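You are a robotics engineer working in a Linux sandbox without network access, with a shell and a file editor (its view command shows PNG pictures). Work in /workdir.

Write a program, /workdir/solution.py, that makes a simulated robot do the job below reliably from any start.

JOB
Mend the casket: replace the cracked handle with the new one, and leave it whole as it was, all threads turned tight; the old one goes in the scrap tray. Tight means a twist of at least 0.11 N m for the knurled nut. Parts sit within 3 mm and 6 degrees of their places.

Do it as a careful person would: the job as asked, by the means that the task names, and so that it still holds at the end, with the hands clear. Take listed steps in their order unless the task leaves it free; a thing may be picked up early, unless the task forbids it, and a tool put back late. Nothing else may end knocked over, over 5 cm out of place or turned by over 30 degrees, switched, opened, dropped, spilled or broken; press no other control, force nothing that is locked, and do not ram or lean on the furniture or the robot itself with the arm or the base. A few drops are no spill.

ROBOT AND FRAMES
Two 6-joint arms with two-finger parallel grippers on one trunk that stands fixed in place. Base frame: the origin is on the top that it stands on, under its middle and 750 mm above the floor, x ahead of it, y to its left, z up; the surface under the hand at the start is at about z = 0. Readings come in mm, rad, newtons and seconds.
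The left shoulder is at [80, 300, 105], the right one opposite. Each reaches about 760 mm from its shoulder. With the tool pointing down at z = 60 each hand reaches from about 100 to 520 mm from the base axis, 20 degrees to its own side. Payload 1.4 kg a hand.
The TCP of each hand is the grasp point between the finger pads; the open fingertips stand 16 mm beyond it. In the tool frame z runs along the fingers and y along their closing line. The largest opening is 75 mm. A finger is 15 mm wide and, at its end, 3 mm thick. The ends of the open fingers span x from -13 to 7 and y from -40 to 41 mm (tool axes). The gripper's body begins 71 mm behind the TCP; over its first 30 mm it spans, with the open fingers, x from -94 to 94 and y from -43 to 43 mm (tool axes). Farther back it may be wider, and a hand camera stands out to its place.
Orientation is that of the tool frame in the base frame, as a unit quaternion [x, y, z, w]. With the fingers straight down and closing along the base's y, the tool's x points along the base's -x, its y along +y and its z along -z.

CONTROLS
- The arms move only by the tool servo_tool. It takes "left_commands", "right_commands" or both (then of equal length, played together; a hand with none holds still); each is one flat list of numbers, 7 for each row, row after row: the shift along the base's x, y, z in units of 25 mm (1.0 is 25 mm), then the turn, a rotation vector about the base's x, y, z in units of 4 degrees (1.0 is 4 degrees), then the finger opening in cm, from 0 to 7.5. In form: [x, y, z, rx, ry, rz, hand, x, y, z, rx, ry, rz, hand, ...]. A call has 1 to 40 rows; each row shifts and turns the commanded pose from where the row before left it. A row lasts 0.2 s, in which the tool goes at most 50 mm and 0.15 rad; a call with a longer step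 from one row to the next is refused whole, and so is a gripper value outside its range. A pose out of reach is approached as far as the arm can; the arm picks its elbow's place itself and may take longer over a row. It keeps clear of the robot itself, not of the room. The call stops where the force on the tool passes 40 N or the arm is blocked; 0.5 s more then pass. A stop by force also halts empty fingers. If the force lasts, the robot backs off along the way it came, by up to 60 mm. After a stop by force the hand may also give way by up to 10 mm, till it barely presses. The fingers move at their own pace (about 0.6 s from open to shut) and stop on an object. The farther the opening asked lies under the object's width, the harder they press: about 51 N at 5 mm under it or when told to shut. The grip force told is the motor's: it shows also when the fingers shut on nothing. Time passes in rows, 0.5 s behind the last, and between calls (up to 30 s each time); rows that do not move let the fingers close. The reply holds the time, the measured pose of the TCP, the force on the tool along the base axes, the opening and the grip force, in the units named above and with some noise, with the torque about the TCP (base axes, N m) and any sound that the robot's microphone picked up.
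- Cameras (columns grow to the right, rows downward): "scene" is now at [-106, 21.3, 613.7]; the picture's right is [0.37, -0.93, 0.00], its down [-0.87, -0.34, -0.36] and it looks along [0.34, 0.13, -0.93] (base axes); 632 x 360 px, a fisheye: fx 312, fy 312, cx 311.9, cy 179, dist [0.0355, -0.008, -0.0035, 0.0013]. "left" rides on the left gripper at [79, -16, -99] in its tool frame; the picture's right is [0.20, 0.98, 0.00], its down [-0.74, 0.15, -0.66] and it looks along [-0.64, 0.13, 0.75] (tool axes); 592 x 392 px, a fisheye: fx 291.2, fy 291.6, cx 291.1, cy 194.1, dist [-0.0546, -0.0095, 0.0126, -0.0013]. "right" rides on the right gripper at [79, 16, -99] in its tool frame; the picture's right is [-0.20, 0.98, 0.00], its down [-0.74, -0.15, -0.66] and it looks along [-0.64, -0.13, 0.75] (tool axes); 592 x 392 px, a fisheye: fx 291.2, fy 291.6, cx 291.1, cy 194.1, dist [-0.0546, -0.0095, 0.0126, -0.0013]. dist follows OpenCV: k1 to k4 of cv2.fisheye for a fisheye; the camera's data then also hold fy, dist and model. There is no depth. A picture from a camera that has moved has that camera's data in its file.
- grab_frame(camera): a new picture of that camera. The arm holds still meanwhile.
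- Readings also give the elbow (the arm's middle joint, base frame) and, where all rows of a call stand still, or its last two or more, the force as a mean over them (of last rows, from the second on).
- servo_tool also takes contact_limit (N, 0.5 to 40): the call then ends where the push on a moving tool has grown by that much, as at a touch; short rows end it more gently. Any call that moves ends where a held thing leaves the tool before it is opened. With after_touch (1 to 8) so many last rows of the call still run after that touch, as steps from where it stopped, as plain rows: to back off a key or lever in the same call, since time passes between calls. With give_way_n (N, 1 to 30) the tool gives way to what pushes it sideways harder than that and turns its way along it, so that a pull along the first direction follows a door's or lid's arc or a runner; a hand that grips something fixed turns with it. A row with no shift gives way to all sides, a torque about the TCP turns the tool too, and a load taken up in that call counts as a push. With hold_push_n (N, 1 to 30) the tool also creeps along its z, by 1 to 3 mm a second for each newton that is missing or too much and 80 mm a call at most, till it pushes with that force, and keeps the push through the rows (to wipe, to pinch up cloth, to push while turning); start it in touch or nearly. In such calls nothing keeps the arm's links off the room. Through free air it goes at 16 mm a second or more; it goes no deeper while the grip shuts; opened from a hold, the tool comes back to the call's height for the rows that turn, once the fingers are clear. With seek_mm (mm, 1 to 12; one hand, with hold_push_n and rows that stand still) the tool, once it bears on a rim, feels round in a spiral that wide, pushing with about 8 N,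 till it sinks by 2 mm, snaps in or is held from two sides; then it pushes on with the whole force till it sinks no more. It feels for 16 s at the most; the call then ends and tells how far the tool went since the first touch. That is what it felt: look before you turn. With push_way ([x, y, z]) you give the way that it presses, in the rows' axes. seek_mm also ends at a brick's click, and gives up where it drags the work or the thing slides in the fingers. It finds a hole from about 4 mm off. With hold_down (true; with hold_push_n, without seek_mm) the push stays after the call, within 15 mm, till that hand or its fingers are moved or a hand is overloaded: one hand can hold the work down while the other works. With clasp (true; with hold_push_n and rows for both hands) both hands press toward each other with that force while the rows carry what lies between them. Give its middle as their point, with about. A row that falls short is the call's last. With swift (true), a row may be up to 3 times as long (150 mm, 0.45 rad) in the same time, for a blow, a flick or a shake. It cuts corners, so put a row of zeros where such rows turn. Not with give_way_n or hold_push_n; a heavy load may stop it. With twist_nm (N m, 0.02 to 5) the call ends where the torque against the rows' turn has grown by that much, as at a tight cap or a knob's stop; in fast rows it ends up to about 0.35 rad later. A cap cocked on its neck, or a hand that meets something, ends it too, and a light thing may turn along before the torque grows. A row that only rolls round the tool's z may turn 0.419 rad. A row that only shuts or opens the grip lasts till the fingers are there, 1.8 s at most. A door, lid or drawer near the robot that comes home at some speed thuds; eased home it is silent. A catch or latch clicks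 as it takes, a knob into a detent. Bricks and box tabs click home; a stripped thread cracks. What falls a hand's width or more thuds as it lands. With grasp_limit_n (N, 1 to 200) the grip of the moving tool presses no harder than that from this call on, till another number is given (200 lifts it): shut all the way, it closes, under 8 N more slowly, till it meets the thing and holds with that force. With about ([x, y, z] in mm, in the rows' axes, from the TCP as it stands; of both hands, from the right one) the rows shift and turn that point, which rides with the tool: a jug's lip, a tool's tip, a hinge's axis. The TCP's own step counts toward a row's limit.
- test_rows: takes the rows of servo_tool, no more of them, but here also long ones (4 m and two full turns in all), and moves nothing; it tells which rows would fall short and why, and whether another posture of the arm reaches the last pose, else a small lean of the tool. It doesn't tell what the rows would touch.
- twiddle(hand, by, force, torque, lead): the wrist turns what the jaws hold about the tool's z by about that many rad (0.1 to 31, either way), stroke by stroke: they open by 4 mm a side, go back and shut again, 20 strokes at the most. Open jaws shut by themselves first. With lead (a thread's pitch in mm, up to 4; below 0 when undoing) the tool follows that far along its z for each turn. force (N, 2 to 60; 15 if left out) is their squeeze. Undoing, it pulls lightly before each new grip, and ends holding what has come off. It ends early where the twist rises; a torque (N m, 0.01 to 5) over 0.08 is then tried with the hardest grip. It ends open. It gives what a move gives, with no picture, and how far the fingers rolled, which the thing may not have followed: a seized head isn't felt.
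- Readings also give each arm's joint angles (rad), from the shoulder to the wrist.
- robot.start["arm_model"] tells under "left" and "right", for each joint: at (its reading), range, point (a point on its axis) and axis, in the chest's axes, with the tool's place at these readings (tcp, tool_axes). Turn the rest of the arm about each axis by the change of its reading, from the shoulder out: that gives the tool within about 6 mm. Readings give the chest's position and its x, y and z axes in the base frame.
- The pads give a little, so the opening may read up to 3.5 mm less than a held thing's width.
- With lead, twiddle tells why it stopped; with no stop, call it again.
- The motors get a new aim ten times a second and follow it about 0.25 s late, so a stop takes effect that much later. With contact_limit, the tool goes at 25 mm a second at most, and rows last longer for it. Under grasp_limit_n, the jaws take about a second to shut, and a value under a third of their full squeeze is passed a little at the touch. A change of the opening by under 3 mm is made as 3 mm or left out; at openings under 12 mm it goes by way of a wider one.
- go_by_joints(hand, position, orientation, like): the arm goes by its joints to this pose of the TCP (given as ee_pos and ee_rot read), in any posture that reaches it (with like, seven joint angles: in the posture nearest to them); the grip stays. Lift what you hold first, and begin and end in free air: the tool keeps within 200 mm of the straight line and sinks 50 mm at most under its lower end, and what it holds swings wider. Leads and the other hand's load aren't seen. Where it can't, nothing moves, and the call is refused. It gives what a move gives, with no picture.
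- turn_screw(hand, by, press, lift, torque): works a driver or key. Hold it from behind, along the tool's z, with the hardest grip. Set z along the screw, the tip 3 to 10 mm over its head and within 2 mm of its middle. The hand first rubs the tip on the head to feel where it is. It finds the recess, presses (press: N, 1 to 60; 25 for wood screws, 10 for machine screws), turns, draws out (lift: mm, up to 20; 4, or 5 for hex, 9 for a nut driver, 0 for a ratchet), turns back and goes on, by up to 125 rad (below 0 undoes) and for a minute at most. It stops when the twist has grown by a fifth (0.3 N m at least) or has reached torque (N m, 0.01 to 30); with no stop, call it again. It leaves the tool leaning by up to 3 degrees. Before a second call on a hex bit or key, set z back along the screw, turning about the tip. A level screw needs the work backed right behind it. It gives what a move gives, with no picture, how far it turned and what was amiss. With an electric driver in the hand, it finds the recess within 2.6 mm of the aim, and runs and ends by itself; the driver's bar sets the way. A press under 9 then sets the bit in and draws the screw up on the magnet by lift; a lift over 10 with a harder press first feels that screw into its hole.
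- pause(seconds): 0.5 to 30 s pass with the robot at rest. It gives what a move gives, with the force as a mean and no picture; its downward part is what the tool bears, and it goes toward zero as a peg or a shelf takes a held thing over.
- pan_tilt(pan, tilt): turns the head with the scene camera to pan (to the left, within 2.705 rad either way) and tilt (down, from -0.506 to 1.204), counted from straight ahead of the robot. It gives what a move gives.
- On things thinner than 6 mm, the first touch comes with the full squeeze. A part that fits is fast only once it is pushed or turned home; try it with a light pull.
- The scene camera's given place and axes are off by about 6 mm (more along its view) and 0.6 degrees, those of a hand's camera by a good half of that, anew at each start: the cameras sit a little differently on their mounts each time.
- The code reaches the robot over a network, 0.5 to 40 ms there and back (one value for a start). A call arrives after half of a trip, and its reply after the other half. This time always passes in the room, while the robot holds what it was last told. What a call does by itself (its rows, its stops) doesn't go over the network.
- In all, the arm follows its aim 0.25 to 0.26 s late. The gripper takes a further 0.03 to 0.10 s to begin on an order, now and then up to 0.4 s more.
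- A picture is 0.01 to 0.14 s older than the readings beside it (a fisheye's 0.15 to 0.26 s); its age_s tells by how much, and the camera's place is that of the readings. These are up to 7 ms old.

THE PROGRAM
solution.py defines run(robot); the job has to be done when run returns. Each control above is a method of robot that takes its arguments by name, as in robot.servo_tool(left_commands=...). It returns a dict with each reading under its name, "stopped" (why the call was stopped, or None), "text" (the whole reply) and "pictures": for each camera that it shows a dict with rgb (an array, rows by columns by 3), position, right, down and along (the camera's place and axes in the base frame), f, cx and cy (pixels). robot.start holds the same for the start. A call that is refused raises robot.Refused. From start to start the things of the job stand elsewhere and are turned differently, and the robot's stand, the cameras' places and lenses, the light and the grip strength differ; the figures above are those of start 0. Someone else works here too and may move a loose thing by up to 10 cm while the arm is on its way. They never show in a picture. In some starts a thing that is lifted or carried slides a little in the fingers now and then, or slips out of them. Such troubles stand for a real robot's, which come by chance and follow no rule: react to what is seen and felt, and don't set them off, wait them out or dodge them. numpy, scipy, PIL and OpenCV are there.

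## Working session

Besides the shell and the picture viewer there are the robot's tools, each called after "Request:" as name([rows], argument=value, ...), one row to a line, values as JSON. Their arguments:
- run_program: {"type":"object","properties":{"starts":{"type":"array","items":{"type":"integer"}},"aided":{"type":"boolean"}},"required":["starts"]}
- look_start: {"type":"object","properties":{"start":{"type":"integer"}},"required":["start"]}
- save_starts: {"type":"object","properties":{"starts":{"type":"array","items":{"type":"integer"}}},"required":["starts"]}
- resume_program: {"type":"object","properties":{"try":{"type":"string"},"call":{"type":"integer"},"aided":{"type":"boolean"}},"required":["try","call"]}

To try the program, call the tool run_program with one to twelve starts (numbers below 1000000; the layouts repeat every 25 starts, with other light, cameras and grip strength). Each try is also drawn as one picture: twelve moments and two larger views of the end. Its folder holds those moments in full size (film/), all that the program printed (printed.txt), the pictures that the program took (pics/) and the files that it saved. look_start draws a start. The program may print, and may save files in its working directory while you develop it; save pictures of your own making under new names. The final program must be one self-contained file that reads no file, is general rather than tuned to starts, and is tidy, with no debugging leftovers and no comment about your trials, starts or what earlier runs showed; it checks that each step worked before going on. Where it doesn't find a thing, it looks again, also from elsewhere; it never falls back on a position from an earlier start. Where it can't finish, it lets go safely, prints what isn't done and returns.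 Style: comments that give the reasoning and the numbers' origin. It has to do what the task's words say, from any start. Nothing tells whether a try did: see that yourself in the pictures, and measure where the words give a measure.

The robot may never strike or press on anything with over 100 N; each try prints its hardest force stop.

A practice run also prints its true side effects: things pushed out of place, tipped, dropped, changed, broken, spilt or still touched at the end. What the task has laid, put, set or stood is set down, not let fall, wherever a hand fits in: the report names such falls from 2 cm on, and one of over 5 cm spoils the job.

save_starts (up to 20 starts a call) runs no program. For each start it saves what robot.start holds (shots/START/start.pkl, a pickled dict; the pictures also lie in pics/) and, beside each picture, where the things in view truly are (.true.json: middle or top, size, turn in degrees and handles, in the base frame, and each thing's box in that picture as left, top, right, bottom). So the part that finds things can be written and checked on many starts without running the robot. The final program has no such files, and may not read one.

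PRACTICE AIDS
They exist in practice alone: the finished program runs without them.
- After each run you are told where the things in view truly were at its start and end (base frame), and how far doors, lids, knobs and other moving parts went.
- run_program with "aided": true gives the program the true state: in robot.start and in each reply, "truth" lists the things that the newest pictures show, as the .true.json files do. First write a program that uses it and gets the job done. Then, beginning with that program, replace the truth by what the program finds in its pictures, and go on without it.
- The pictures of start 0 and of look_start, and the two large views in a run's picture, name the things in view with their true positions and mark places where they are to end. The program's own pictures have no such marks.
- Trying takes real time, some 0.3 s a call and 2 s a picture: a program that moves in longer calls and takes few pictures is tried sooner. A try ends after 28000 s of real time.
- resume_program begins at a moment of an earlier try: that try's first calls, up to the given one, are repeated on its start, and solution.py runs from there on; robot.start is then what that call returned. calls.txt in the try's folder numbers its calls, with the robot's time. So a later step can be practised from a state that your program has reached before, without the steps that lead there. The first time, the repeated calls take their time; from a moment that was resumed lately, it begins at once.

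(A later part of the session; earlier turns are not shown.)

```bash
cd /workdir && sed -n 860,1300p solution.py
```

```text
        """How unlike two colours are, 0 to 1; a third brighter or darker is a clear edge."""
        return np.tanh(np.linalg.norm(a - b, axis=2) / 0.3)

    score, angles = 0, (np.arange(32) + 0.5) * np.pi / 16
    for radius, outward in ((disc.face, 0.75), (disc.bore, -0.75)):
        for angle in angles:
            beyond, edge, within = (at(colours, radius + k * outward, angle) for k in (1, -1, -3))
            score += at(clear, radius + outward, angle) * (differ(beyond, edge) - differ(edge, within)) / 64
    suits = (np.mean([at(brass, 8, angle) for angle in angles], 0) > 0.28) == (disc.kind == "nut")
    tops = suits & (score > need) & (score == cv2.dilate(score, np.ones((41, 41))))
    steps, places = np.arange(-1, 2) * cell, []
    for i, j in sorted(np.argwhere(tops[1:-1, 1:-1]) + 1, key=lambda ij: -score[tuple(ij)]):
        fine = peak(np.array([score[i - 1:i + 2, j], score[i, j - 1:j + 2]]), steps)[0]
        places.append(guess + np.r_[(np.array([i, j]) - half) * cell + fine, 0])
    return places


# ---------------------------------------------------------------- the job

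# How a handle is carried: the arm, its yaw at both ends, its lean and tilt, the pinch's offset along the bow,
# the room that the open fingers have to spare, and the goal.
Plan = collections.namedtuple("Plan", "arm first second lean tilt offset spare target")


class Disc:
    """A nut or a collar. Its places are those of the middle of its underside, in the casket's frame."""

    def __init__(self, kind, stud):
        self.kind = kind
        # Height; width as the fingers read it; radii at which the flat of its top ends; height of the pinch.
        self.height, self.width, self.face, self.bore, self.pinch = {
            "nut": (13.0, 23.6, 11.2, 4.2, 8.0), "collar": (8.0, 25.4, 12.0, 4.6, 6.5)}[kind]
        self.seat = np.array([stud * STUD_X, 0, LID + TAB + (8 if kind == "nut" else 0)])   # a nut sits on its collar
        # It waits on the lid, beside the handle: a short, low way, and the seam tells exactly where it is.
        self.shelf = np.array([stud * 50.0, 38 if kind == "nut" else -38, LID])
        self.at = self.seat.copy()

    def on_stud(self):
        """Whether it was last seen on its stud."""
        return np.linalg.norm(self.at[:2] - self.seat[:2]) < 3 and self.at[2] > LID + 3


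def handle_grip(frame, yaw, level, lean, tilt, offset):
    """The tool's pose that pinches a handle's bow, offset along yaw from its middle, and closes square to it."""
    point = place((*frame[:2], yaw), [offset, 0, level + bow(offset)[0]])
    fall = (bow(offset - 4)[0] - bow(offset + 4)[0]) / 8
    return np.r_[point, yaw - np.arctan((np.sin(lean) + fall * np.cos(lean)) * np.tan(tilt)), lean, tilt]


class Job:
    """What is known of the things, and the steps that are done with them."""

    def __init__(self, robot):
        self.robot = robot
        self.arms = [Arm(robot, side) for side in ("left", "right")]
        self.arm = self.arms[0]    # the one at work
        self.lost = True           # whether the casket has to be looked for
        self.things = {}           # frames of the tray and the handles
        self.shift = np.zeros(3)   # from the head's idea of the base frame to the working arm's
        self.nuts, self.collars = ([Disc(kind, stud) for stud in (1, -1)] for kind in ("nut", "collar"))
        self.held = None           # origin and axes of what is in the fingers, from the pinch point in the tool's axes
        self.rest = None           # a pose at which that could be laid down
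        self.view = None           # the last picture of the lid
        self.drawn = False         # whether the new handle has been drawn to a handier place
        self.trail = np.zeros(3)   # how far the arm stays behind when it swings round a nut

    # ------------------------------------------------------------ getting about

    @property
    def tracker(self):
        """The working arm's tracker."""
        return self.arm.tracker

    def lid(self, point):
        """A point of the casket's frame, in the base frame."""
        return place(self.tracker.casket, point)

    def leaning(self, pose, arm=None):
        """The pose, with the fingers leaning away from the arm's foot by as much as the wrist needs."""
        arm, pose = arm or self.arm, np.array(pose, float)
        out = arm.bearing(pose) - pose[3]
        for extra in np.arange(0, 0.8, 0.05):
            leaning = pose + np.r_[0, 0, 0, 0, np.cos(out), np.sin(out)] * extra
            if arm.room(leaning) > 0.06:   # room for a joint's aim to lead it
                return leaning
        raise Trouble(f"{np.round(pose[:3])} is out of the {arm.side} arm's reach")

    def aloft(self, pose, height, arm=None):
        """The pose raised to a height; within 165 mm of the arm's foot the wrist would have no room up there."""
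        foot = (arm or self.arm).points[0, :2]
        radius = np.linalg.norm(pose[:2] - foot)
        return self.leaning(np.r_[foot + (pose[:2] - foot) * max(165 / radius, 1), height, pose[3:]], arm)

    def rise(self, height=HOVER):
        """Lifts the hand to a height, straight up for the first 30 mm, where the fingers stand between things."""
        pose = self.arm.pose()
        if pose[2] < height - 6:
            free = self.leaning(pose + [0, 0, min(height - pose[2], 30), 0, 0, 0])
            self.arm.move(free, self.aloft(pose, height), step=15)

    def travel(self, pose, opening=None, height=HOVER):
        """Goes up, across and down to a pose."""
        self.rise(height)
        above = [self.aloft(pose, height)] if pose[2] < height - 6 else []
        self.arm.move(*above, self.leaning(pose), opening=opening)

    def park(self, arm):
        """Takes a hand out to its own side, clear of the work and of the head's view."""
        pose, side = arm.pose(), np.sign(arm.points[0, 1])
        away = np.r_[arm.points[0, :2] + [230, 110 * side], 170, 0.45 * side, 0.2, 0]
        if np.linalg.norm(away[:3] - pose[:3]) > 25:
            arm.move(self.leaning(np.r_[pose[:2], max(pose[2], OUTLOOK), pose[3:]], arm), away)

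    def clear_hands(self):
        """Takes both hands out of the way."""
        for arm in self.arms:
            self.park(arm)

    def use(self, arm, casket=None):
        """Changes hands, or starts afresh from a rough frame of the casket.

        The lid, seen from two sides, tells the arm's offsets. With them each arm has an idea of the base frame
        of its own, which is consistent but may lie a few cm aside; all known places are shifted alike.
        """
        if arm is self.arm and casket is None:
            return
        casket = self.tracker.casket.copy() if casket is None else casket
        if arm is not self.arm:
            self.park(self.arm)
        self.arm, self.lost = arm, True
        self.tracker.guess(casket)
        for turn in (0.5, -0.5):
            foot, bearing = arm.points[0, :2], arm.bearing(self.tracker.casket)
            radius = min(np.linalg.norm(self.tracker.casket[:2] - foot), 420)   # farther out the hand must lean much
            self.travel(np.r_[place((*foot, bearing), [radius, 0, OUTLOOK]), bearing + turn, 0, 0], OPEN)
            self.fix()
        shift = np.r_[self.tracker.casket[:2] - casket[:2], 0]
        self.things = {name: frame + shift for name, frame in self.things.items()}
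        self.shift, self.lost = self.shift + shift, False

    def nearer(self, point):
        """The left arm works, unless a point is both beyond its easy reach of 470 mm and nearer to the right one."""
        left, right = (np.linalg.norm(point[:2] - arm.points[0, :2]) for arm in self.arms)
        return self.arms[int(left > max(right, 470))]

    def heights(self, points, but=None):
        """How high the tray, the casket and what is on it stand under these points, with some room to spare."""
        p = local(self.tracker.casket, points)
        z, width, depth = bow(p[:, 0])
        top = np.where(box_distance(p, *CASKET) < 2, LID, -10)
        if "tray" in self.things:
            on_rim = np.abs(box_distance(local(self.things["tray"], points), *TRAY[:2])) < 10
            top = np.where(on_rim, TRAY[2] + 8, top)
        top = np.where((np.abs(p[:, 1]) < width + 2) & (np.abs(p[:, 0]) < 62), LID + z + depth, top)
        top = np.where(np.hypot(np.abs(p[:, 0]) - STUD_X, p[:, 1]) < 5, STUD_TOP, top)
        for disc in self.nuts + self.collars:
            if disc is not but:
                near = np.linalg.norm(p[:, :2] - disc.at[:2], axis=1) < 15.5
                top = np.where(near, np.maximum(top, disc.at[2] + disc.height), top)
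        return top

    def fouls(self, arm, pose, opening, but=None):
        """How deep the fingers or the gripper's body would stand in the casket or in what is on it."""
        body = np.mgrid[-94:95:47, -43:44:43, 0:1].reshape(3, -1).T - (71 + PINCH) * UP   # its face, as described
        points = np.vstack([*arm.fingers(opening), body]) @ tool_axes(*pose[3:]).T + pose[:3]
        return max((self.heights(points, but) - points[:, 2]).max(), 0)

    # ------------------------------------------------------------ seeing

    def survey(self, thing):
        """Looks for a thing with the head's camera, and notes where the tray and the new handle are as well."""
        self.clear_hands()
        # First where the left arm reaches with ease, then to both sides and as far as either arm could get.
        for pan, span in ((0.0, (200, 360)), (0.6, (250, 480)), (-0.6, (250, 480))):
            self.robot.pan_tilt(pan=pan, tilt=1.2)
            self.robot.pause(seconds=0.5)
            view = View(self.robot.grab_frame(camera="scene")["pictures"]["scene"])
            frames = {name: spot(view, name, (280, 110), span) for name in {thing, "tray", "new handle"}}
            if frames[thing] is not None:
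                self.things.update({name: frame + self.shift for name, frame in frames.items() if frame is not None})
                return self.things[thing]
        raise Trouble(f"the {thing} is nowhere to be seen")

    def fix(self, needed=True):
        """Takes a picture that tells where the hand is over the lid; beside the casket it may not show the lid."""
        self.view = self.arm.look()
        found = self.tracker.update(self.view)
        if needed and not found:
            self.lost = True
            raise Trouble("the casket is not where it was")

    def find_eyes(self):
        """Finds out how the cameras sit on the hands."""
        for arm in self.arms:
            reply = self.robot.start
            for _ in range(4):
                arm.eye = arm.eye or find_eye(View(reply["pictures"][arm.side]), arm.side, reply)
                if arm.eye:
                    break
                # The fingers may stand out better against another ground.
                arm.move(arm.pose() + [-30, 0, 0, 0.3, 0, 0], opening=OPEN)
                reply = {**self.robot.pause(seconds=0.5), **self.robot.grab_frame(camera=arm.side)}
            else:
                raise Trouble(f"the {arm.side} hand's camera doesn't show its fingers")

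    def find_casket(self):
        """Finds the casket with the head's camera, and then exactly with a hand's."""
        known = self.tracker.casket.copy()
        frame = self.survey("casket")
        self.find_eyes()
        # Both ends of the casket look alike; they keep the names that they were first given.
        self.use(self.nearer(frame), np.r_[frame[:2], known[2] + align(frame[2] - known[2])])

    def over(self, point, yaw, lean):
        """Brings the fingers, ajar, above a point of the casket's frame; a picture checks that."""
        for _ in range(3):
            self.travel(np.r_[self.lid([*point[:2], HOVER]), yaw, lean, 0], AJAR)
            self.fix(box_distance(point, *CASKET) < 2)
            if np.linalg.norm(self.arm.frame()[0][:2] - self.lid(point)[:2]) < 8:
                return

    def sightings(self, disc, guess, span, need):
        """The places near a guess at which the last picture shows a disc's like, but for those of the others."""
        def towards(at, height):
            ray = self.lid(at) + height * UP - self.view.pos
            return ray / np.linalg.norm(ray)

        others = [towards(other.at, other.height) for other in self.nuts + self.collars
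                  if other is not disc and other.kind == disc.kind]
        places = [local(self.tracker.casket, at) for at in find_discs(self.view, disc, self.lid(guess), span, need)]
        return [at for at in places if all(np.linalg.norm(towards(at, disc.height) - other) > 0.04 for other in others)]

    def sight(self, disc, guess, span, need=0.18):
        """Looks in the last picture for a disc near a place of the casket's frame, and notes where it is.

        Where it is known to be, half of the score that it has between the fingers will do.
        """
        for at in self.sightings(disc, guess, span, need):
            if guess[2] > LID + 3:
                # On its stud it can only be higher or lower: where the line of sight passes the stud.
                ray = at + disc.height * UP - local(self.tracker.casket, self.view.pos)
                at = at + ray * ((disc.seat - at)[:2] @ ray[:2]) / (ray[:2] @ ray[:2])
                if np.linalg.norm(at[:2] - disc.seat[:2]) > 2.5 or at[2] < disc.seat[2] - 3:
                    continue
            disc.at = at
            return True
        return False

    def guesses(self, disc):
        """Where a disc may be: where it was last, on its stud, and where pictures from all round show its like."""
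        yield disc.at.copy()
        yield disc.seat + 4 * UP
        centre = self.lid([0, 0, 0])
        bearing = self.arm.bearing(centre)
        for ahead, aside, turn in ((-40, 0, 0), (20, 90, -0.6), (20, -90, 0.6), (90, 0, 0), (-100, 0, 0.5)):
            try:
                self.travel(np.r_[place((*centre[:2], bearing), [ahead, aside, 150]), bearing + turn, 0, 0], OPEN)
            except Trouble:
                continue
            self.fix(False)
            # Here most of the full score is asked, lest a handle's end or a spare part be taken for it.
            on_lid = [at for at in self.sightings(disc, LID * UP, 115, 0.48) if box_distance(at, *CASKET) < 0]
            beside = [at for at in self.sightings(disc, 0 * UP, 230, 0.48) if 10 < box_distance(at, *CASKET) < 130]
            yield from on_lid[:2] + beside[:2]

    def locate(self, disc):
        """Finds a disc, and leaves the hand above it."""
        self.use(self.nearer(self.tracker.casket))
        for guess in self.guesses(disc):
            if np.linalg.norm(self.lid(guess)[:2] - self.arm.points[0, :2]) < 540:   # the reach of leaning fingers
                self.over(guess, *self.stance(disc, [guess]))
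                if self.sight(disc, guess, 9, 0.26):
                    return
        raise Trouble(f"a {disc.kind} is nowhere to be seen")

    def glance(self, thing):
        """Measures the tray or a handle near its last known place in a new picture; None if it doesn't show there."""
        view = self.arm.look()
        for level in (0,) if thing == "tray" else (LID, 0):
            found = measure(view, thing, self.things[thing], level)
            if found is not None and (level == 0 or box_distance(local(self.tracker.casket, found[:3]), *CASKET) < -15):
                self.things[thing] = found[:3]
                return found
        return None

    def find(self, thing, vantages):
        """Measures the tray or a handle from the first of the poses vantages(frame) that shows it well."""
        for afresh in (False, True):
            if afresh or thing not in self.things:
                self.rise(OUTLOOK)
                self.survey(thing)
            for pose in vantages(self.things[thing]):
                self.travel(pose, OPEN if self.held is None else None, CRUISE)
                found = self.glance(thing)
                if found is not None:
                    return found
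        raise Trouble(f"the {thing} can't be made out")

    def behind(self, frame):
        """Poses from which an empty hand sees all of a thing on the bench: the picture ends 79 mm behind the pinch."""
        foot = self.arm.points[0, :2]
        radius = np.clip(np.linalg.norm(frame[:2] - foot) - 60, 110, 400)
        for turn, aside in ((0, 0), (0.5, -0.15), (-0.5, 0.15)):
            bearing = self.arm.bearing(frame) + aside
            yield np.r_[place((*foot, bearing), [radius, 0, OUTLOOK]), bearing + turn, 0, 0]

    # ------------------------------------------------------------ holding

    def reach_down(self, pose):
        """Comes down slowly to a pose among the things."""
        self.arm.move(pose, step=8)
        self.arm.settle(pose, 2.0)

    def shut(self, width, force=200):
        """Closes the fingers on a thing that they should find this wide."""
        self.arm.grip(0, force)
        self.check_grip(width)

    def check_grip(self, width):
        """Makes sure that the fingers hold a thing of this width; a collar and a nut differ by 1.8 mm."""
        if abs(self.arm.width - width) > 1.8:
            raise Trouble(f"the fingers are {self.arm.width:.0f} mm apart, not {width:.0f}")

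    def hold(self, origin, axes=np.eye(3)):
        """Notes how a thing with this pose lies in the fingers."""
        point, tool = self.arm.frame()
        self.held = tool.T @ (origin - point), tool.T @ axes

    def load(self):
        """The origin and the axes of the thing in the fingers."""
        point, tool = self.arm.frame()
        return point + tool @ self.held[0], tool @ self.held[1]

    def carrying(self, origin, turn=0.0):
        """The tool's pose that has the held thing level at origin, turned from how it is now by turn."""
        tool = spin(UP, heading(self.load()[1]) + turn) @ self.held[1].T
        return np.r_[origin - tool @ self.held[0], tool_angles(tool, self.arm.pose()[3] + turn)]

    def lift(self, height):
        """Raises the held thing straight up to a height, and makes sure of that before anything goes sideways.

        A joint at rest may stick, which the readings tell; a part may jam and raise the casket, which a picture does.
        """
        pose = self.arm.pose()
        self.arm.move(self.leaning(pose + [0, 0, max(height - self.load()[0][2], 0), 0, 0, 0]), step=6)
        for _ in range(3):
            self.fix(box_distance(local(self.tracker.casket, pose[:3]), *STITCH) < 0)
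            short = height - self.load()[0][2]
            if short < 3:
                return
            self.arm.sink(-short)
        raise Trouble("a part doesn't come free")

    def carry_off(self):
        """Takes what is in the fingers clear of the studs, to just above the place where it can rest."""
        self.lift(STUD_TOP + 14)
        self.travel(self.rest + [0, 0, 5, 0, 0, 0], height=CRUISE)

    def touch_down(self):
        """Lowers the held thing, 3 mm at a time, until it goes no farther."""
        for _ in range(40):
            if self.arm.sink(3) < 1.2:
                break
        if self.arm.width < 8:
            raise Trouble("a part has slipped out of the fingers")

    def release(self):
        """Lets go. The push is taken off first, or the fingertips would drop onto what is under them."""
        self.held = self.rest = None
        with contextlib.suppress(Trouble):   # a slip that the robot tells of only now mustn't keep the fingers shut
            self.arm.send([self.arm.slack()])
        self.arm.grip(np.clip(self.arm.width + 13, 36, OPEN))

    def thread(self, studs, ledge, check, past=1.6):
        """Lowers the held part so far past a ledge of the studs: their tips, or the tops of their shanks.

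        A hole has 0.9 mm of play, and a part that bears on a ledge doesn't slide, for the wrist is softer than
        the friction. So it is lined up in the air, lowered with a light push, and lifted for another go if it
        stays up; later goes try a little to each side. check() renews how the part lies in the fingers.
        """
        arm, gap = self.arm, 1 + len(studs)   # a handle is never quite level, so it keeps a wider gap
        middle = np.array([np.mean(studs), 0, ledge + gap])

        def state():
            """Where the holes are, and the turn that would line them up with the studs."""
            origin, axes = self.load()
            turn = align(self.tracker.casket[2] - heading(axes)) * (len(studs) - 1)
            return origin + np.outer(studs - middle[0], axes[:, 0]), turn

        off = np.inf
        for aside in (*np.zeros((2, 3)), *circle(0.55, 0, 5)[0][[0, 2, 4, 1, 3]], *circle(0.9, 0, 4)[0]):
            if off > 1.5 or len(studs) > 1:
                pose = self.carrying(self.lid(middle + UP), state()[1])
                arm.move(pose, step=4)
                arm.settle(pose, 3.0, 1.5)
            for _ in range(6):
                self.fix()
                check()
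                holes, turn = state()
                high, way = holes[:, 2].min() - middle[2], arm.descent(holes.mean(0))
                error = self.lid(middle + aside) - holes.mean(0) + (high + gap) * way / way[2]
                off = np.hypot(*error[:2]) + STUD_X * abs(turn)
                if abs(high) > 1.3:
                    arm.sink(high, holes.mean(0))
                elif off < 0.15 + 0.22 * len(studs):   # about as near as a nudge can get
                    break
                arm.nudge(holes.mean(0), error, turn, ledge == STUD_TOP)
            holes = state()[0]
            if off > 1.5 or np.ptp(holes[:, 2]) > 3:
                continue
            # The hole that is nearer to the shoulder comes down the least.
            nearest = min(holes, key=lambda hole: np.linalg.norm(hole - arm.points[1]))
            arm.sink(min(holes[:, 2].max(), nearest[2] + 2) - ledge + 3.0, nearest)
            self.fix()
            check()
            holes = state()[0]
            if holes[:, 2].max() < ledge - past:
                return
            arm.sink(holes[:, 2].max() - ledge - gap, holes.mean(0))
        raise Trouble("a part doesn't go onto its stud")

    # ------------------------------------------------------------ carrying nuts and collars

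    def stance(self, disc, places):
        """The yaw and the least lean with which a disc can be held at these places and lifted from them."""
        arm, points = self.arm, self.lid(places) + disc.pinch * UP
        best = (np.inf,)
        for lean, turn in itertools.product(np.arange(0, 0.56, 0.07), (0, 0.3, -0.3, 0.6, -0.6, 0.9, -0.9, 1.3, -1.3)):
            yaw, cost = arm.bearing(points.mean(0)) + turn, 10 * lean + abs(turn)
            poses = [np.r_[point + 3 * lean * UP, yaw, lean, 0] for point in points]
            lifted = [np.r_[pose[:2], STUD_TOP + 18, pose[3:]] for pose in poses]
            if cost < best[0] and min(map(arm.room, poses + lifted)) > 0.1:
                # A nut on its stud stands free above all else.
                cost += sum(self.fouls(arm, pose, AJAR, disc) for pose in poses if pose[2] < STUD_TOP - 4)
                best = min(best, (cost, yaw, lean))
        if len(best) == 1:
            raise Trouble(f"a {disc.kind} is out of reach")
        return best[1:]

    def take(self, disc, yaw, lean):
        """Grips a disc that has just been seen, and sees how it lies in the fingers."""
```

```bash
cd /workdir && sed -n 1300,1803p solution.py
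```

```text
        """Grips a disc that has just been seen, and sees how it lies in the fingers."""
        if abs(self.arm.pose()[3] - yaw) > 0.1:
            self.over(disc.at, yaw, lean)
        point = self.lid(disc.at) + (disc.pinch + 3 * lean) * UP   # leaning fingers reach lower
        self.reach_down(np.r_[point, yaw, lean, 0])
        self.shut(disc.width)
        self.fix(disc.at[2] > LID - 3)
        if not self.sight(disc, disc.at, 8):
            raise Trouble(f"the {disc.kind} doesn't lie level in the fingers")
        self.hold(self.lid(disc.at))

    def carry(self, disc, target, turn=0.0):
        """Lifts the held disc 8 mm clear of all that is in its way and takes it above a place of the casket's frame."""
        way = (np.linspace(self.load()[0], self.lid(target), 30)[:, None] + circle(14, 0, 12)[0]).reshape(-1, 3)
        height = max(self.heights(way, disc).max(), STUD_TOP) + 8
        self.lift(height)
        self.check_grip(disc.width)
        self.rest, disc.at = self.carrying(self.lid(disc.shelf), turn), disc.shelf.copy()
        self.arm.move(self.carrying(np.r_[self.lid(target)[:2], height], turn), step=12)
        self.check_grip(disc.width)

    def leave(self, disc, at):
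        """Sets down the held disc, which is just above a place, and checks that it stays there."""
        self.touch_down()
        self.release()
        disc.at = at.copy()
        self.fix()
        if not self.sight(disc, at, 7):
            raise Trouble(f"the {disc.kind} doesn't lie where it was put")

    def lay(self, disc, turn=0.0):
        """Carries the held disc to its place beside the handle."""
        self.carry(disc, disc.shelf, turn)
        self.fix()
        if np.linalg.norm((self.load()[0] - self.lid(disc.shelf))[:2]) > 12:
            raise Trouble(f"the {disc.kind} hasn't got to its place")
        self.arm.move(self.carrying(self.lid(disc.shelf + 3 * UP)), step=8)
        self.leave(disc, np.r_[local(self.tracker.casket, self.load()[0])[:2], LID])

    def shelve(self, disc):
        """Brings a loose disc that has just been found to its place beside the handle; False if it lies there."""
        if np.linalg.norm(disc.at - disc.shelf) < 9:
            return False
        self.take(disc, *self.stance(disc, [disc.at, disc.shelf]))
        self.lay(disc)
        return True

    def check_disc(self, disc):
        """Makes sure from the last picture that the held disc lies in the fingers as it did."""
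        self.check_grip(disc.width)
        point = self.load()[0]
        found = find_discs(self.view, disc, point, 4, 0.18)
        if not found or np.linalg.norm(found[0] - point) > 1.5:   # more than later goes at a stud could make up for
            raise Trouble(f"the {disc.kind} has slid in the fingers")

    def put_on(self, disc):
        """Takes a disc from where it has just been found and lowers it over the tip of its stud."""
        self.take(disc, *self.stance(disc, [disc.at, disc.seat]))
        self.carry(disc, disc.seat)
        self.thread(disc.seat[:1], STUD_TOP, lambda: self.check_disc(disc))

    # ------------------------------------------------------------ the collars

    def remove_collar(self, collar):
        """Takes a collar off its stud and lays it on the lid."""
        self.locate(collar)
        if collar.on_stud() and collar.at[2] < SHANK + 3:   # from this far a picture doesn't tell seat from ledge
            collar.at[2] = collar.seat[2] + 1
        self.shelve(collar)

    def fit_collar(self, collar):
        """Puts a collar back on its stud, right down on the handle."""
        self.locate(collar)
        if self.shelve(collar):   # found on its stud, it may hang on the ledge; so it starts from the lid again
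            self.locate(collar)
        self.put_on(collar)
        # Once the shank is in the chamfer of its hole, it slides home when it is let go.
        self.thread(collar.seat[:1], SHANK, lambda: self.check_disc(collar), 0.9)
        self.leave(collar, collar.seat)
        if collar.at[2] > (collar.seat[2] + SHANK) / 2:
            raise Trouble("a collar hangs on its stud")

    # ------------------------------------------------------------ the nuts

    def sweep(self, nut):
        """The lean and the widest range of yaw for strokes at a nut."""
        point = self.lid(nut.seat + 17 * UP)   # the pinch on a nut at the top of its thread
        lifted = self.lid([[*at[:2], STUD_TOP + 18] for at in (nut.seat, nut.shelf)])
        yaws = self.arm.bearing(point) + np.arange(-1.8, 1.81, 0.15)
        best, middle = (0,), len(yaws) // 2
        for lean in np.arange(0, 0.5, 0.07):
            free = np.array([self.arm.room([*point, yaw, lean, 0]) > 0.08 for yaw in yaws])
            if free[middle] and all(self.arm.room([*p, yaws[middle], lean, 0]) > 0.07 for p in lifted):
                low = yaws[middle - np.r_[free[middle::-1], False].argmin() + 1]
                high = yaws[middle + np.r_[free[middle:], False].argmin() - 1]
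                best = max(best, (high - low - 2 * lean, lean, low, high))
        if best[0] <= 0:
            raise Trouble("a nut is out of reach")
        return best[1:]

    def at_nut(self, nut, yaw, lean):
        """The pose for turning a nut. The fingertips stay 4 mm above the collar, which must not turn along."""
        height = nut.seat[2] + 9.5 + 3 * lean + 0.8 * (nut.at[2] - nut.seat[2])
        return np.r_[self.lid([*nut.seat[:2], height]), yaw, lean, 0]

    def regrip(self, nut, yaw, lean):
        """Lets go of a nut and swings round it to a yaw. The arm trails alike each time, which is learnt."""
        arm, pose = self.arm, self.at_nut(nut, yaw, lean)
        arm.follow([arm.q, *arm.path(arm.pose(), pose + np.r_[self.trail, 0, 0, 0], 30, 0.24)], AJAR - 3)
        self.held = None
        error = pose[:3] - arm.frame()[0]
        self.trail = np.clip(self.trail + 0.4 * error, -3, 3)
        if abs(error[2]) > 2 or np.linalg.norm(error[:2]) > 3.5:   # the soft wrist takes up less than that
            arm.settle(pose, 2, 1.2, 2)

    def turn(self, nut, start, end, lean, speed=0.24, press=0.0):
        """Grips a nut and turns it from one yaw to another, following the thread; speed is in rad a row."""
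        arm = self.arm
        first = np.r_[self.lid(nut.seat)[:2], arm.pose()[2], start, lean, 0]
        height = np.clip(nut.at[2] + PITCH * (end - start) / TURN, nut.seat[2], nut.seat[2] + THREAD * PITCH)
        path = arm.path(first, first + [0, 0, height - nut.at[2] - press, end - start, 0, 0], 30, speed)
        arm.send(arm.lead([arm.q] * (arm.opening > 0) + path), 0, grasp_limit_n=GRIP)
        nut.at[2] = height
        self.check_grip(nut.width)

    def turn_gently(self, nut, start, end, lean):
        """A stroke at the top of the thread, slow and with a light push. True if the nut has left the stud even so."""
        if self.held is None:
            self.shut(nut.width, GRIP)
            self.fix()
            self.hold(self.lid(nut.at))
        self.turn(nut, start, end, lean, 0.15, 1.5)
        self.fix()
        return self.load()[0][2] > nut.at[2] + 1.5

    def gauge(self, nut):
        """How many turns a nut stands above its seat, by a picture; good to about half a turn."""
        self.fix()
        if not self.sight(nut, np.r_[nut.seat[:2], nut.at[2]], 7) or not nut.on_stud():
            raise Trouble("a nut has left its stud")
        return (nut.at[2] - nut.seat[2]) / PITCH

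    def approach(self, nut, yaw, lean):
        """Brings the open fingers round a nut on its stud; gives how many turns it stands above its seat."""
        self.over(nut.seat, yaw, lean)
        self.reach_down(self.at_nut(nut, yaw, lean))
        return self.gauge(nut)

    def unscrew(self, nut):
        """Turns a nut off its stud and lays it on the lid."""
        self.locate(nut)
        if not nut.on_stud():
            self.shelve(nut)
            return
        lean, low, high = self.sweep(nut)
        self.trail = np.zeros(3)
        done = self.approach(nut, low, lean)
        done = done if done > 1 else 0   # a nut that looks seated is
        nut.at = nut.seat + done * PITCH * UP
        # The thread is to end in the middle of the last stroke, so that a loose nut is never let go.
        left = max((THREAD - done) * TURN - (high - low) / 2, 0)
        for k in range(int(np.ceil(left / (high - low)))):
            angle = min(left, high - low)
            self.regrip(nut, low, lean)
            self.turn(nut, low, low + angle, lean)
            left -= angle
            if k % 4 == 3:   # the strokes make the casket creep
                self.fix()
        self.regrip(nut, low, lean)
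        if not self.turn_gently(nut, low, high, lean):
            self.arm.sink(-4.5)   # a short pull tells whether it is off the thread
            self.fix()
            if self.load()[0][2] < nut.at[2] + 1.5:
                nut.at[2] -= PITCH
                raise Trouble("a nut is still on its thread")
        self.shut(nut.width)   # like all else, it is carried with the whole squeeze
        self.lay(nut, (low - high) / 2)

    def screw_on(self, nut):
        """Puts a nut on its stud, unless it is there, and turns it tight."""
        self.locate(nut)
        if not nut.on_stud() and self.shelve(nut):
            self.locate(nut)
        lean, low, high = self.sweep(nut)
        self.trail = np.zeros(3)
        if nut.on_stud():
            left = self.approach(nut, high, lean)
        else:
            self.put_on(nut)
            self.release()
            nut.at, left = nut.seat + THREAD * PITCH * UP, THREAD
        for k in range(int((THREAD + 2.5) * TURN / (high - low))):   # the thread may take a turn or two to catch
            self.regrip(nut, high, lean)
            yaw, firm = max(high - max(left - 0.7, 0) * TURN, low), False
            if left > THREAD - 1:
                if self.turn_gently(nut, high, low, lean):
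                    self.lay(nut, (high - low) / 2)
                    raise Trouble("a nut doesn't catch its thread")
            elif yaw < high:
                self.turn(nut, high, yaw, lean)
            # Close to the seat the twist is watched step by step. The joints' friction makes up to 0.11 N m of it.
            while yaw > low + 0.1 and not firm:
                self.turn(nut, yaw, max(yaw - 0.4, low), lean, 0.15)
                yaw, firm = max(yaw - 0.4, low), self.arm.moment[2] > 0.17
            left -= (high - yaw) / TURN
            if k % 4 == 3:
                self.fix()
            if firm and self.tighten(nut, (low + high) / 2, lean):
                self.release()
                return
        raise Trouble("a nut doesn't get tight")

    def tighten(self, nut, yaw, lean):
        """Takes a fresh grip and turns until the fingers slip; True if the nut bore the twist, down on its seat."""
        self.regrip(nut, yaw + 0.4, lean)
        twists = []
        for start in yaw + 0.4 - 0.16 * np.arange(5):   # the twist swells and ebbs as the knurls pass the pads
            self.turn(nut, start, start - 0.16, lean, 0.07)
            twists.append(self.arm.moment[2])
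        # 0.11 N m are tight; friction may make as much again, and the reading scatters by 0.02.
        return max(twists) > 0.26 and self.gauge(nut) < 1.2

    # ------------------------------------------------------------ planning for the handles

    def grasp_yaws(self, arm, frame, levels, lean, tilt, offset, spare, near=0.0, within=TURN):
        """The yaws along a handle at which an arm can hold it at these levels, the roomier first."""
        ways, on_lid = [], levels[0] > LID / 2
        for flip in (0, np.pi):
            yaw = arm.bearing(frame) + wrap(frame[2] + flip - arm.bearing(frame))
            poses = [handle_grip(frame, yaw, level, lean, tilt, offset) for level in levels]
            room = min(map(arm.room, poses)) if abs(yaw - near) <= within else 0
            # Over the studs the wrist needs room to be shaken; on the bench the casket may be in the way.
            if (room > 0.1) if on_lid else (room > 0.07 and not self.fouls(arm, poses[0], AJAR + 2 * spare)):
                with contextlib.suppress(Trouble):
                    if arm.clear(self.aloft(poses[0], CRUISE, arm), poses[0]):
                        ways.append((-min(room, 0.25), abs(yaw - arm.bearing(frame)), yaw))
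        return [way[2] for way in sorted(ways)]

    def plan_carry(self, source, low, targets, high, offsets, leans=(0, 0.1, 0.2, 0.3, 0.4), tilts=(0, 0.12, 0.24),
                   turn=TURN):
        """How to move a handle from a frame and its levels there to the first of the targets that will do.

        Gives a plan whose yaws are at most turn apart, or None. Room to spare for the fingers is preferred, and
        then upright fingers, the left hand and the first offsets.
        """
        options = {(abs(lean) + 2 * tilt + 0.6 * side + 0.12 * k, side, lean, sign * tilt, offset)
                   for side, lean, tilt, sign, (k, offset)
                   in itertools.product((0, 1), leans, tilts, (1, -1), enumerate(offsets))}
        for spare, (_, side, *hold) in itertools.product((STRAY, 0), sorted(options)):
            arm = self.arms[side]
            for first, target in itertools.product(self.grasp_yaws(arm, source, low, *hold, spare), targets):
                for second in self.grasp_yaws(arm, target, high, *hold, 0, first, turn):
                    return Plan(arm, first, second, *hold, spare, target)
        return None

    def plan_relay(self, found):
        """A plan that draws the new handle to a place clear of the casket and the tray, or None.

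        The left arm has the most room 280 mm from its foot. Any grip will do here, as the handle is hardly lifted.
        """
        self.park(self.arm)   # so that it isn't in the other arm's way
        foot, relays = self.arms[0].points[0, :2], []
        for distance, way in itertools.product((60, 90, 120), np.arange(0, TURN, 0.3)):
            relay = np.r_[place((*found[:2], way), [distance, 0, 0])[:2], found[2]]
            edge = place(relay, rectangle(*HANDLE, 0, 12)[0])
            if min(box_distance(local(self.tracker.casket, edge), *CASKET).min(),
                   box_distance(local(self.things["tray"], edge), *TRAY[:2]).min()) > 38:   # a finger, and to spare
                relays.append((abs(np.linalg.norm(relay[:2] - foot) - 280) + 0.3 * distance, *relay))
        targets = np.array(sorted(relays)).reshape(-1, 4)[:8, 1:]
        return self.plan_carry(found, (0, 8), targets, (0, 8), (0, -28, 28, -46, 46), np.arange(-0.3, 0.5, 0.15),
                               (0, 0.15, 0.3, 0.45), 0.1)

    def plan_renewal(self, found):
        """A plan for the new handle, and whether it leads to the studs rather than to a better place on the bench."""
        direct = relay = None
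        if found[3] > LID / 2:   # it lies askew on the lid: set down on the bench, it is level again
            relay = self.plan_carry(found, (LID, STUD_TOP + 14), [self.things.get("free place", found)], (0, 20),
                                    (0, -28, 28))
        else:
            # Pinched 28 mm towards the camera, the nearer hole lies right under it.
            direct = self.plan_carry(found, (0, 20), [self.tracker.casket], (LID, STUD_TOP + 8), (-28,))
            # Between tilted pads the oval bow rolls.
            if direct is None or (not self.drawn and (direct.tilt or not direct.spare)):
                relay = self.plan_relay(found)
        if relay is None and direct is None:
            raise Trouble("the new handle is out of reach")
        return relay or direct, relay is None

    # ------------------------------------------------------------ the cracked handle

    def scrap(self):
        """Lays the cracked handle in the tray. It is looked for only if an earlier go has failed to."""
        if "tray" not in self.things:
            self.survey("tray")
        if "cracked handle" in self.things:
            found = self.find("cracked handle", self.behind)
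            ends = local(self.things["tray"], place(found, [[-STUD_X, 0, 0], [STUD_X, 0, 0]]))
            if box_distance(ends, *TRAY[:2]).max() < 0:
                return
            yaw = self.take_old(found[3] - 5, False)   # its level is only roughly known, but the pads are long
        else:
            self.things["cracked handle"] = self.tracker.casket.copy()
            yaw = self.take_old(LID - 1, True)
        tray = self.things["cracked handle"] = self.reach_tray(yaw)
        self.reach_down(self.carrying(np.r_[tray[:2], 8], align(tray[2] - heading(self.load()[1]))))
        self.touch_down()
        if self.load()[0][2] > 15:   # halfway between the tray's floor and its rim
            raise Trouble("the cracked handle hasn't gone into the tray")
        self.release()
        self.rise(CRUISE)

    def take_old(self, level, on_studs):
        """Grips the cracked handle and lifts it; gives the yaw that the hand is to have at the tray."""
        lifted = level + 38   # the studs stand 22 mm high, and the handle may pitch a little
        plan = self.plan_carry(self.things["cracked handle"], (level, lifted), [self.things["tray"]], (4, 40),
                               (0, 14, 28))
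        if plan is None:
            raise Trouble("the cracked handle or the tray is out of reach")
        self.use(plan.arm)
        found, hold = self.things["cracked handle"], (plan.lean, plan.tilt, plan.offset)
        self.travel(handle_grip(found, plan.first, level + 24, *hold), 44)
        if on_studs:
            self.fix()
            found = self.tracker.casket
        yaw = plan.first + align(found[2] - plan.first)
        self.reach_down(handle_grip(found, yaw, level, *hold))
        self.shut(BOW_WIDTH)
        self.hold(np.r_[found[:2], level], spin(UP, yaw))
        self.lift(lifted)
        self.check_grip(BOW_WIDTH)
        self.rest = self.carrying(np.r_[self.things["tray"][:2], TRAY[2]], plan.second - yaw)
        return plan.second

    def reach_tray(self, yaw):
        """Brings the held handle above the tray, in line with it; gives the tray's frame as seen from there."""
        def beside(frame):
            """The handle hides the middle of the picture, so the tray is first looked at from one side."""
            frame = np.r_[frame[:2], yaw + align(frame[2] - yaw)]
            side = np.sign(local(frame, self.lid([0, 0, 0]))[1])
            return [np.r_[place(frame, [x, y * side, CRUISE + 5]), frame[2], self.rest[4:]]
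                    for x, y in ((0, 75), (-40, 90), (0, -75))]

        for _ in range(3):
            tray = self.find("tray", beside)[:3]
            self.check_grip(BOW_WIDTH)
            turn = align(tray[2] - heading(self.load()[1]))
            self.travel(self.carrying(np.r_[tray[:2], TRAY[2] + 18], turn), height=CRUISE)
            frame, sides, _ = fit_tray(self.arm.look(), tray)
            self.check_grip(BOW_WIDTH)
            if sides > FITS and np.linalg.norm(frame[:2] - tray[:2]) < 12:
                self.things["tray"] = frame
                return frame
        raise Trouble("the tray keeps moving")

    # ------------------------------------------------------------ the new handle

    def reach_new(self):
        """Brings a hand just above the new handle; gives its frame and level, and what plan_renewal does."""
        found = self.find("new handle", self.behind)
        for _ in range(4):
            plan, direct = self.plan_renewal(found)
            if plan.arm is not self.arm:
                self.use(plan.arm)
                found = self.find("new handle", self.behind)
                continue
            # A last look from 58 mm above its ends, for it may have been moved meanwhile.
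            level = found[3] + 58 - bow(plan.offset)[0]
            pose = handle_grip(found, plan.first, level, plan.lean, plan.tilt, plan.offset)
            pose[2] += self.fouls(self.arm, pose - [0, 0, STRAY, 0, 0, 0], 60 + 2 * STRAY)
            self.travel(pose, 60, CRUISE)
            before, found = found, self.glance("new handle")
            if found is None:
                found = self.find("new handle", self.behind)
            elif np.linalg.norm(found[:2] - before[:2]) < 15 and abs(align(found[2] - plan.first)) < 0.15:
                return found, plan, direct
        raise Trouble("the new handle keeps moving")

    def take_new(self):
        """Grips the new handle, where need be after moving it; gives the turn that lines it up with the studs."""
        for _ in range(4):
            found, plan, direct = self.reach_new()
            yaw = plan.first + align(found[2] - plan.first)
            level = min(found[3], LID - 1)   # on the lid it is only roughly known, but the pads are long
            self.arm.grip(AJAR)
            self.reach_down(handle_grip(found, yaw, level, plan.lean, plan.tilt, plan.offset))
            self.shut(BOW_WIDTH)
            aside = local((*found[:2], yaw), self.arm.frame()[0])[1]   # the fingers have drawn it to their middle
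            self.hold(place((*found[:2], yaw), [0, aside, level]), spin(UP, yaw))
            if direct:
                self.things["free place"], self.rest = found[:3], self.carrying(self.load()[0])
                self.view = self.arm.look()
                self.check_handle(True)
                return plan.second - yaw
            self.things["new handle"] = plan.target
            if level > LID / 2:
                self.rest = self.carrying(np.r_[plan.target[:2], 12], plan.second - plan.first)
                self.carry_off()
            else:
                ends = self.load()[0] + 6 * UP, np.r_[plan.target[:2], level + 5]
                self.arm.move(*map(self.carrying, ends), step=8)
                self.drawn = True
            self.touch_down()
            self.release()
        raise Trouble("the new handle stays out of reach")

    def check_handle(self, afresh=False):
        """Renews from the last picture how the new handle lies in the fingers, where it swings rather easily."""
        self.check_grip(BOW_WIDTH)
        pinch, (origin, axes) = self.arm.frame()[0], self.load()
        pivot, fits = axes.T @ (pinch - origin), []
        spread = [2, 1, 2, 0.04, 0.05, 0.02]   # between the pads it slides least across, and turns least about z
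        for swing in (0, 0.08, -0.08, 0.16, -0.16):
            swung = axes @ spin((0, 1, 0), swing)
            fits.append(fit_handle(self.view, pinch - swung @ pivot, swung, spread, (6, 3), pivot))
            if fits[-1][2] > 0.8:
                break
        origin, axes, share = max(fits, key=lambda fit: fit[2])
        if share < FITS:
            raise Trouble("the new handle has slid in the fingers")
        slide = axes.T @ (origin - pinch) + pivot
        if not afresh and (np.abs(slide) < [1.2, 1, 3]).all():   # no more than one picture's scatter: it only swung
            origin, axes, _ = fit_handle(self.view, pinch - axes @ pivot, axes, [0.02] * 3 + spread[3:], (3,), pivot)
        self.hold(origin, axes)

    def renew(self):
        """Lowers the new handle over both studs."""
        self.use(self.nearer(self.tracker.casket))
        turn = self.take_new()
        arm, pose = self.arm, self.arm.pose()
        lifted = self.aloft(pose, CRUISE - 3)
        lifted[2] += 120 * np.linalg.norm(lifted[4:] - pose[4:])   # leaning farther dips the end 120 mm away
        arm.move(self.leaning(pose + [0, 0, 25, 0, 0, 0]), step=10)
        self.check_grip(BOW_WIDTH)
        arm.move(self.leaning(lifted), self.carrying(self.lid((STUD_TOP + 11) * UP), turn))
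        self.fix()
        self.check_handle(True)
        studs = np.array([-STUD_X, STUD_X])
        for ledge in (STUD_TOP, SHANK):
            self.thread(studs, ledge, self.check_handle)
        arm.move(self.carrying(self.lid((LID + 1) * UP)), step=3)
        self.touch_down()
        self.release()
        self.things["new handle"] = self.tracker.casket.copy()
        self.rise()
        self.fix()
        origin, axes, share = fit_handle(self.view, self.lid(LID * UP), spin(UP, self.tracker.casket[2]),
                                         [2, 2, 4, 0.02, 0.05, 0.02], (6, 3))
        error = origin + np.outer(studs, axes[:, 0]) - self.lid(np.c_[studs, [0, 0], [LID, LID]])
        # The studs now hide much of the holes. 4 mm is halfway up to their ledges.
        if share < FITS - 0.1 or np.abs(error).max() > 4:
            raise Trouble("the new handle doesn't lie flat on the lid, over its studs")

    # ------------------------------------------------------------ the whole

    def let_go(self):
        """Sets down whatever is in the fingers, at its resting place if that can be reached, and lifts them clear."""
        try:
            if self.arm.opening == 0 and self.arm.width > 8:
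                if self.rest is not None and not self.lost:
                    with contextlib.suppress(Trouble):
                        self.carry_off()
                self.touch_down()
        finally:
            self.release()
            self.rise(CRUISE)

    def attempt(self, step, *parts):
        """Does a step, beginning again from a fresh look whenever it goes wrong; False if it keeps doing so."""
        for _ in range(TRIES):
            try:
                self.arm.anchor()
                if self.lost:
                    self.find_casket()
                step(*parts)
                return True
            except Exception as trouble:   # whatever it is, the hand must not be left holding a part
                print(f"Trouble: {trouble}")
            try:
                self.let_go()
            except Exception as trouble:
                print(f"Trouble in letting go: {trouble}")
        return False

    def steps(self):
        """The steps in their order: what each is called, its method and the part that it is for."""
        return [*[("unscrewing a nut", self.unscrew, nut) for nut in self.nuts],
                *[("taking off a collar", self.remove_collar, collar) for collar in self.collars[::-1]],
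                ("scrapping the cracked handle", self.scrap),
                ("fitting the new handle", self.renew),
                *[("putting back a collar", self.fit_collar, collar) for collar in self.collars],
                *[("tightening a nut", self.screw_on, nut) for nut in self.nuts[::-1]]]


def run(robot):
    """Does the job, or as much of it as can be done, and leaves the hands empty and clear."""
    job = Job(robot)
    steps = job.steps()
    while steps and job.attempt(*steps[0][1:]):
        steps.pop(0)
    try:
        job.clear_hands()
    except (Trouble, robot.Refused) as trouble:
        print(f"Trouble in clearing the hands: {trouble}")
    print("Not done: " + ", ".join(step[0] for step in steps) if steps else "The casket is mended.")
```

```bash
cd /workdir && ls runs/034_start306 runs/034_start306/film && cat runs/034_start306/printed.txt && tail -60 runs/034_start306/calls.txt | cut -c1-150 && ls runs/034_start306/pics | tail -40
```

```text
runs/034_start306:
calls.txt
film
film.png
pics
printed.txt
solution.py

runs/034_start306/film:
00_0s.png
01_21s.png
02_64s.png
03_93s.png
04_125s.png
05_156s.png
06_229s.png
07_286s.png
08_354s.png
09_422s.png
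10_476s.png
11_484s.png
Trouble: the left arm was stopped: stopped in row 8 (left hand): the held thing left the tool; the commanded pose is now the measured one
Trouble: the new handle is nowhere to be seen
Trouble: the new handle is nowhere to be seen
Trouble: the new handle is nowhere to be seen
Not done: fitting the new handle, putting back a collar, putting back a collar, tightening a nut, tightening a nut
293 411.7 s grab_frame
294 414.0 s servo_tool
295 415.0 s pause
296 415.0 s grab_frame
297 420.1 s servo_tool
298 421.1 s pan_tilt
299 422.1 s pause
300 422.2 s grab_frame
301 424.0 s pan_tilt
302 425.0 s pause
303 425.0 s grab_frame
304 427.3 s pan_tilt
305 428.3 s pause
306 428.3 s grab_frame
307 429.6 s servo_tool
308 430.5 s servo_tool
309 431.3 s go_by_joints
310 434.8 s servo_tool
311 435.8 s pause
312 435.8 s grab_frame
313 437.7 s servo_tool
314 438.7 s pause
315 438.7 s grab_frame
316 441.0 s servo_tool
317 442.0 s pause
318 442.0 s grab_frame
319 446.6 s servo_tool
320 448.1 s pan_tilt
321 449.1 s pause
322 449.1 s grab_frame
323 450.7 s pan_tilt
324 451.8 s pause
325 451.8 s grab_frame
326 454.0 s pan_tilt
327 455.1 s pause
328 455.1 s grab_frame
329 456.1 s servo_tool
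330 457.1 s servo_tool
331 457.8 s go_by_joints
332 461.4 s servo_tool
333 462.4 s pause
334 462.4 s grab_frame
335 464.2 s servo_tool
336 465.2 s pause
337 465.2 s grab_frame
338 467.6 s servo_tool
339 468.6 s pause
340 468.6 s grab_frame
341 473.4 s servo_tool
342 474.8 s pan_tilt
343 475.8 s pause
344 475.8 s grab_frame
345 477.5 s pan_tilt
346 478.5 s pause
347 478.5 s grab_frame
348 480.9 s pan_tilt
349 481.9 s pause
350 481.9 s grab_frame
351 483.1 s servo_tool
352 484.0 s servo_tool
308_left.json
308_left.png
318_left.json
318_left.png
327_left.json
327_left.png
330_left.json
330_left.png
334_left.json
334_left.png
338_scene.json
338_scene.png
341_scene.json
341_scene.png
344_scene.json
344_scene.png
350_left.json
350_left.png
353_left.json
353_left.png
356_left.json
356_left.png
360_scene.json
360_scene.png
363_scene.json
363_scene.png
366_scene.json
366_scene.png
372_left.json
372_left.png
375_left.json
375_left.png
378_left.json
378_left.png
382_scene.json
382_scene.png
385_scene.json
385_scene.png
388_scene.json
388_scene.png
```

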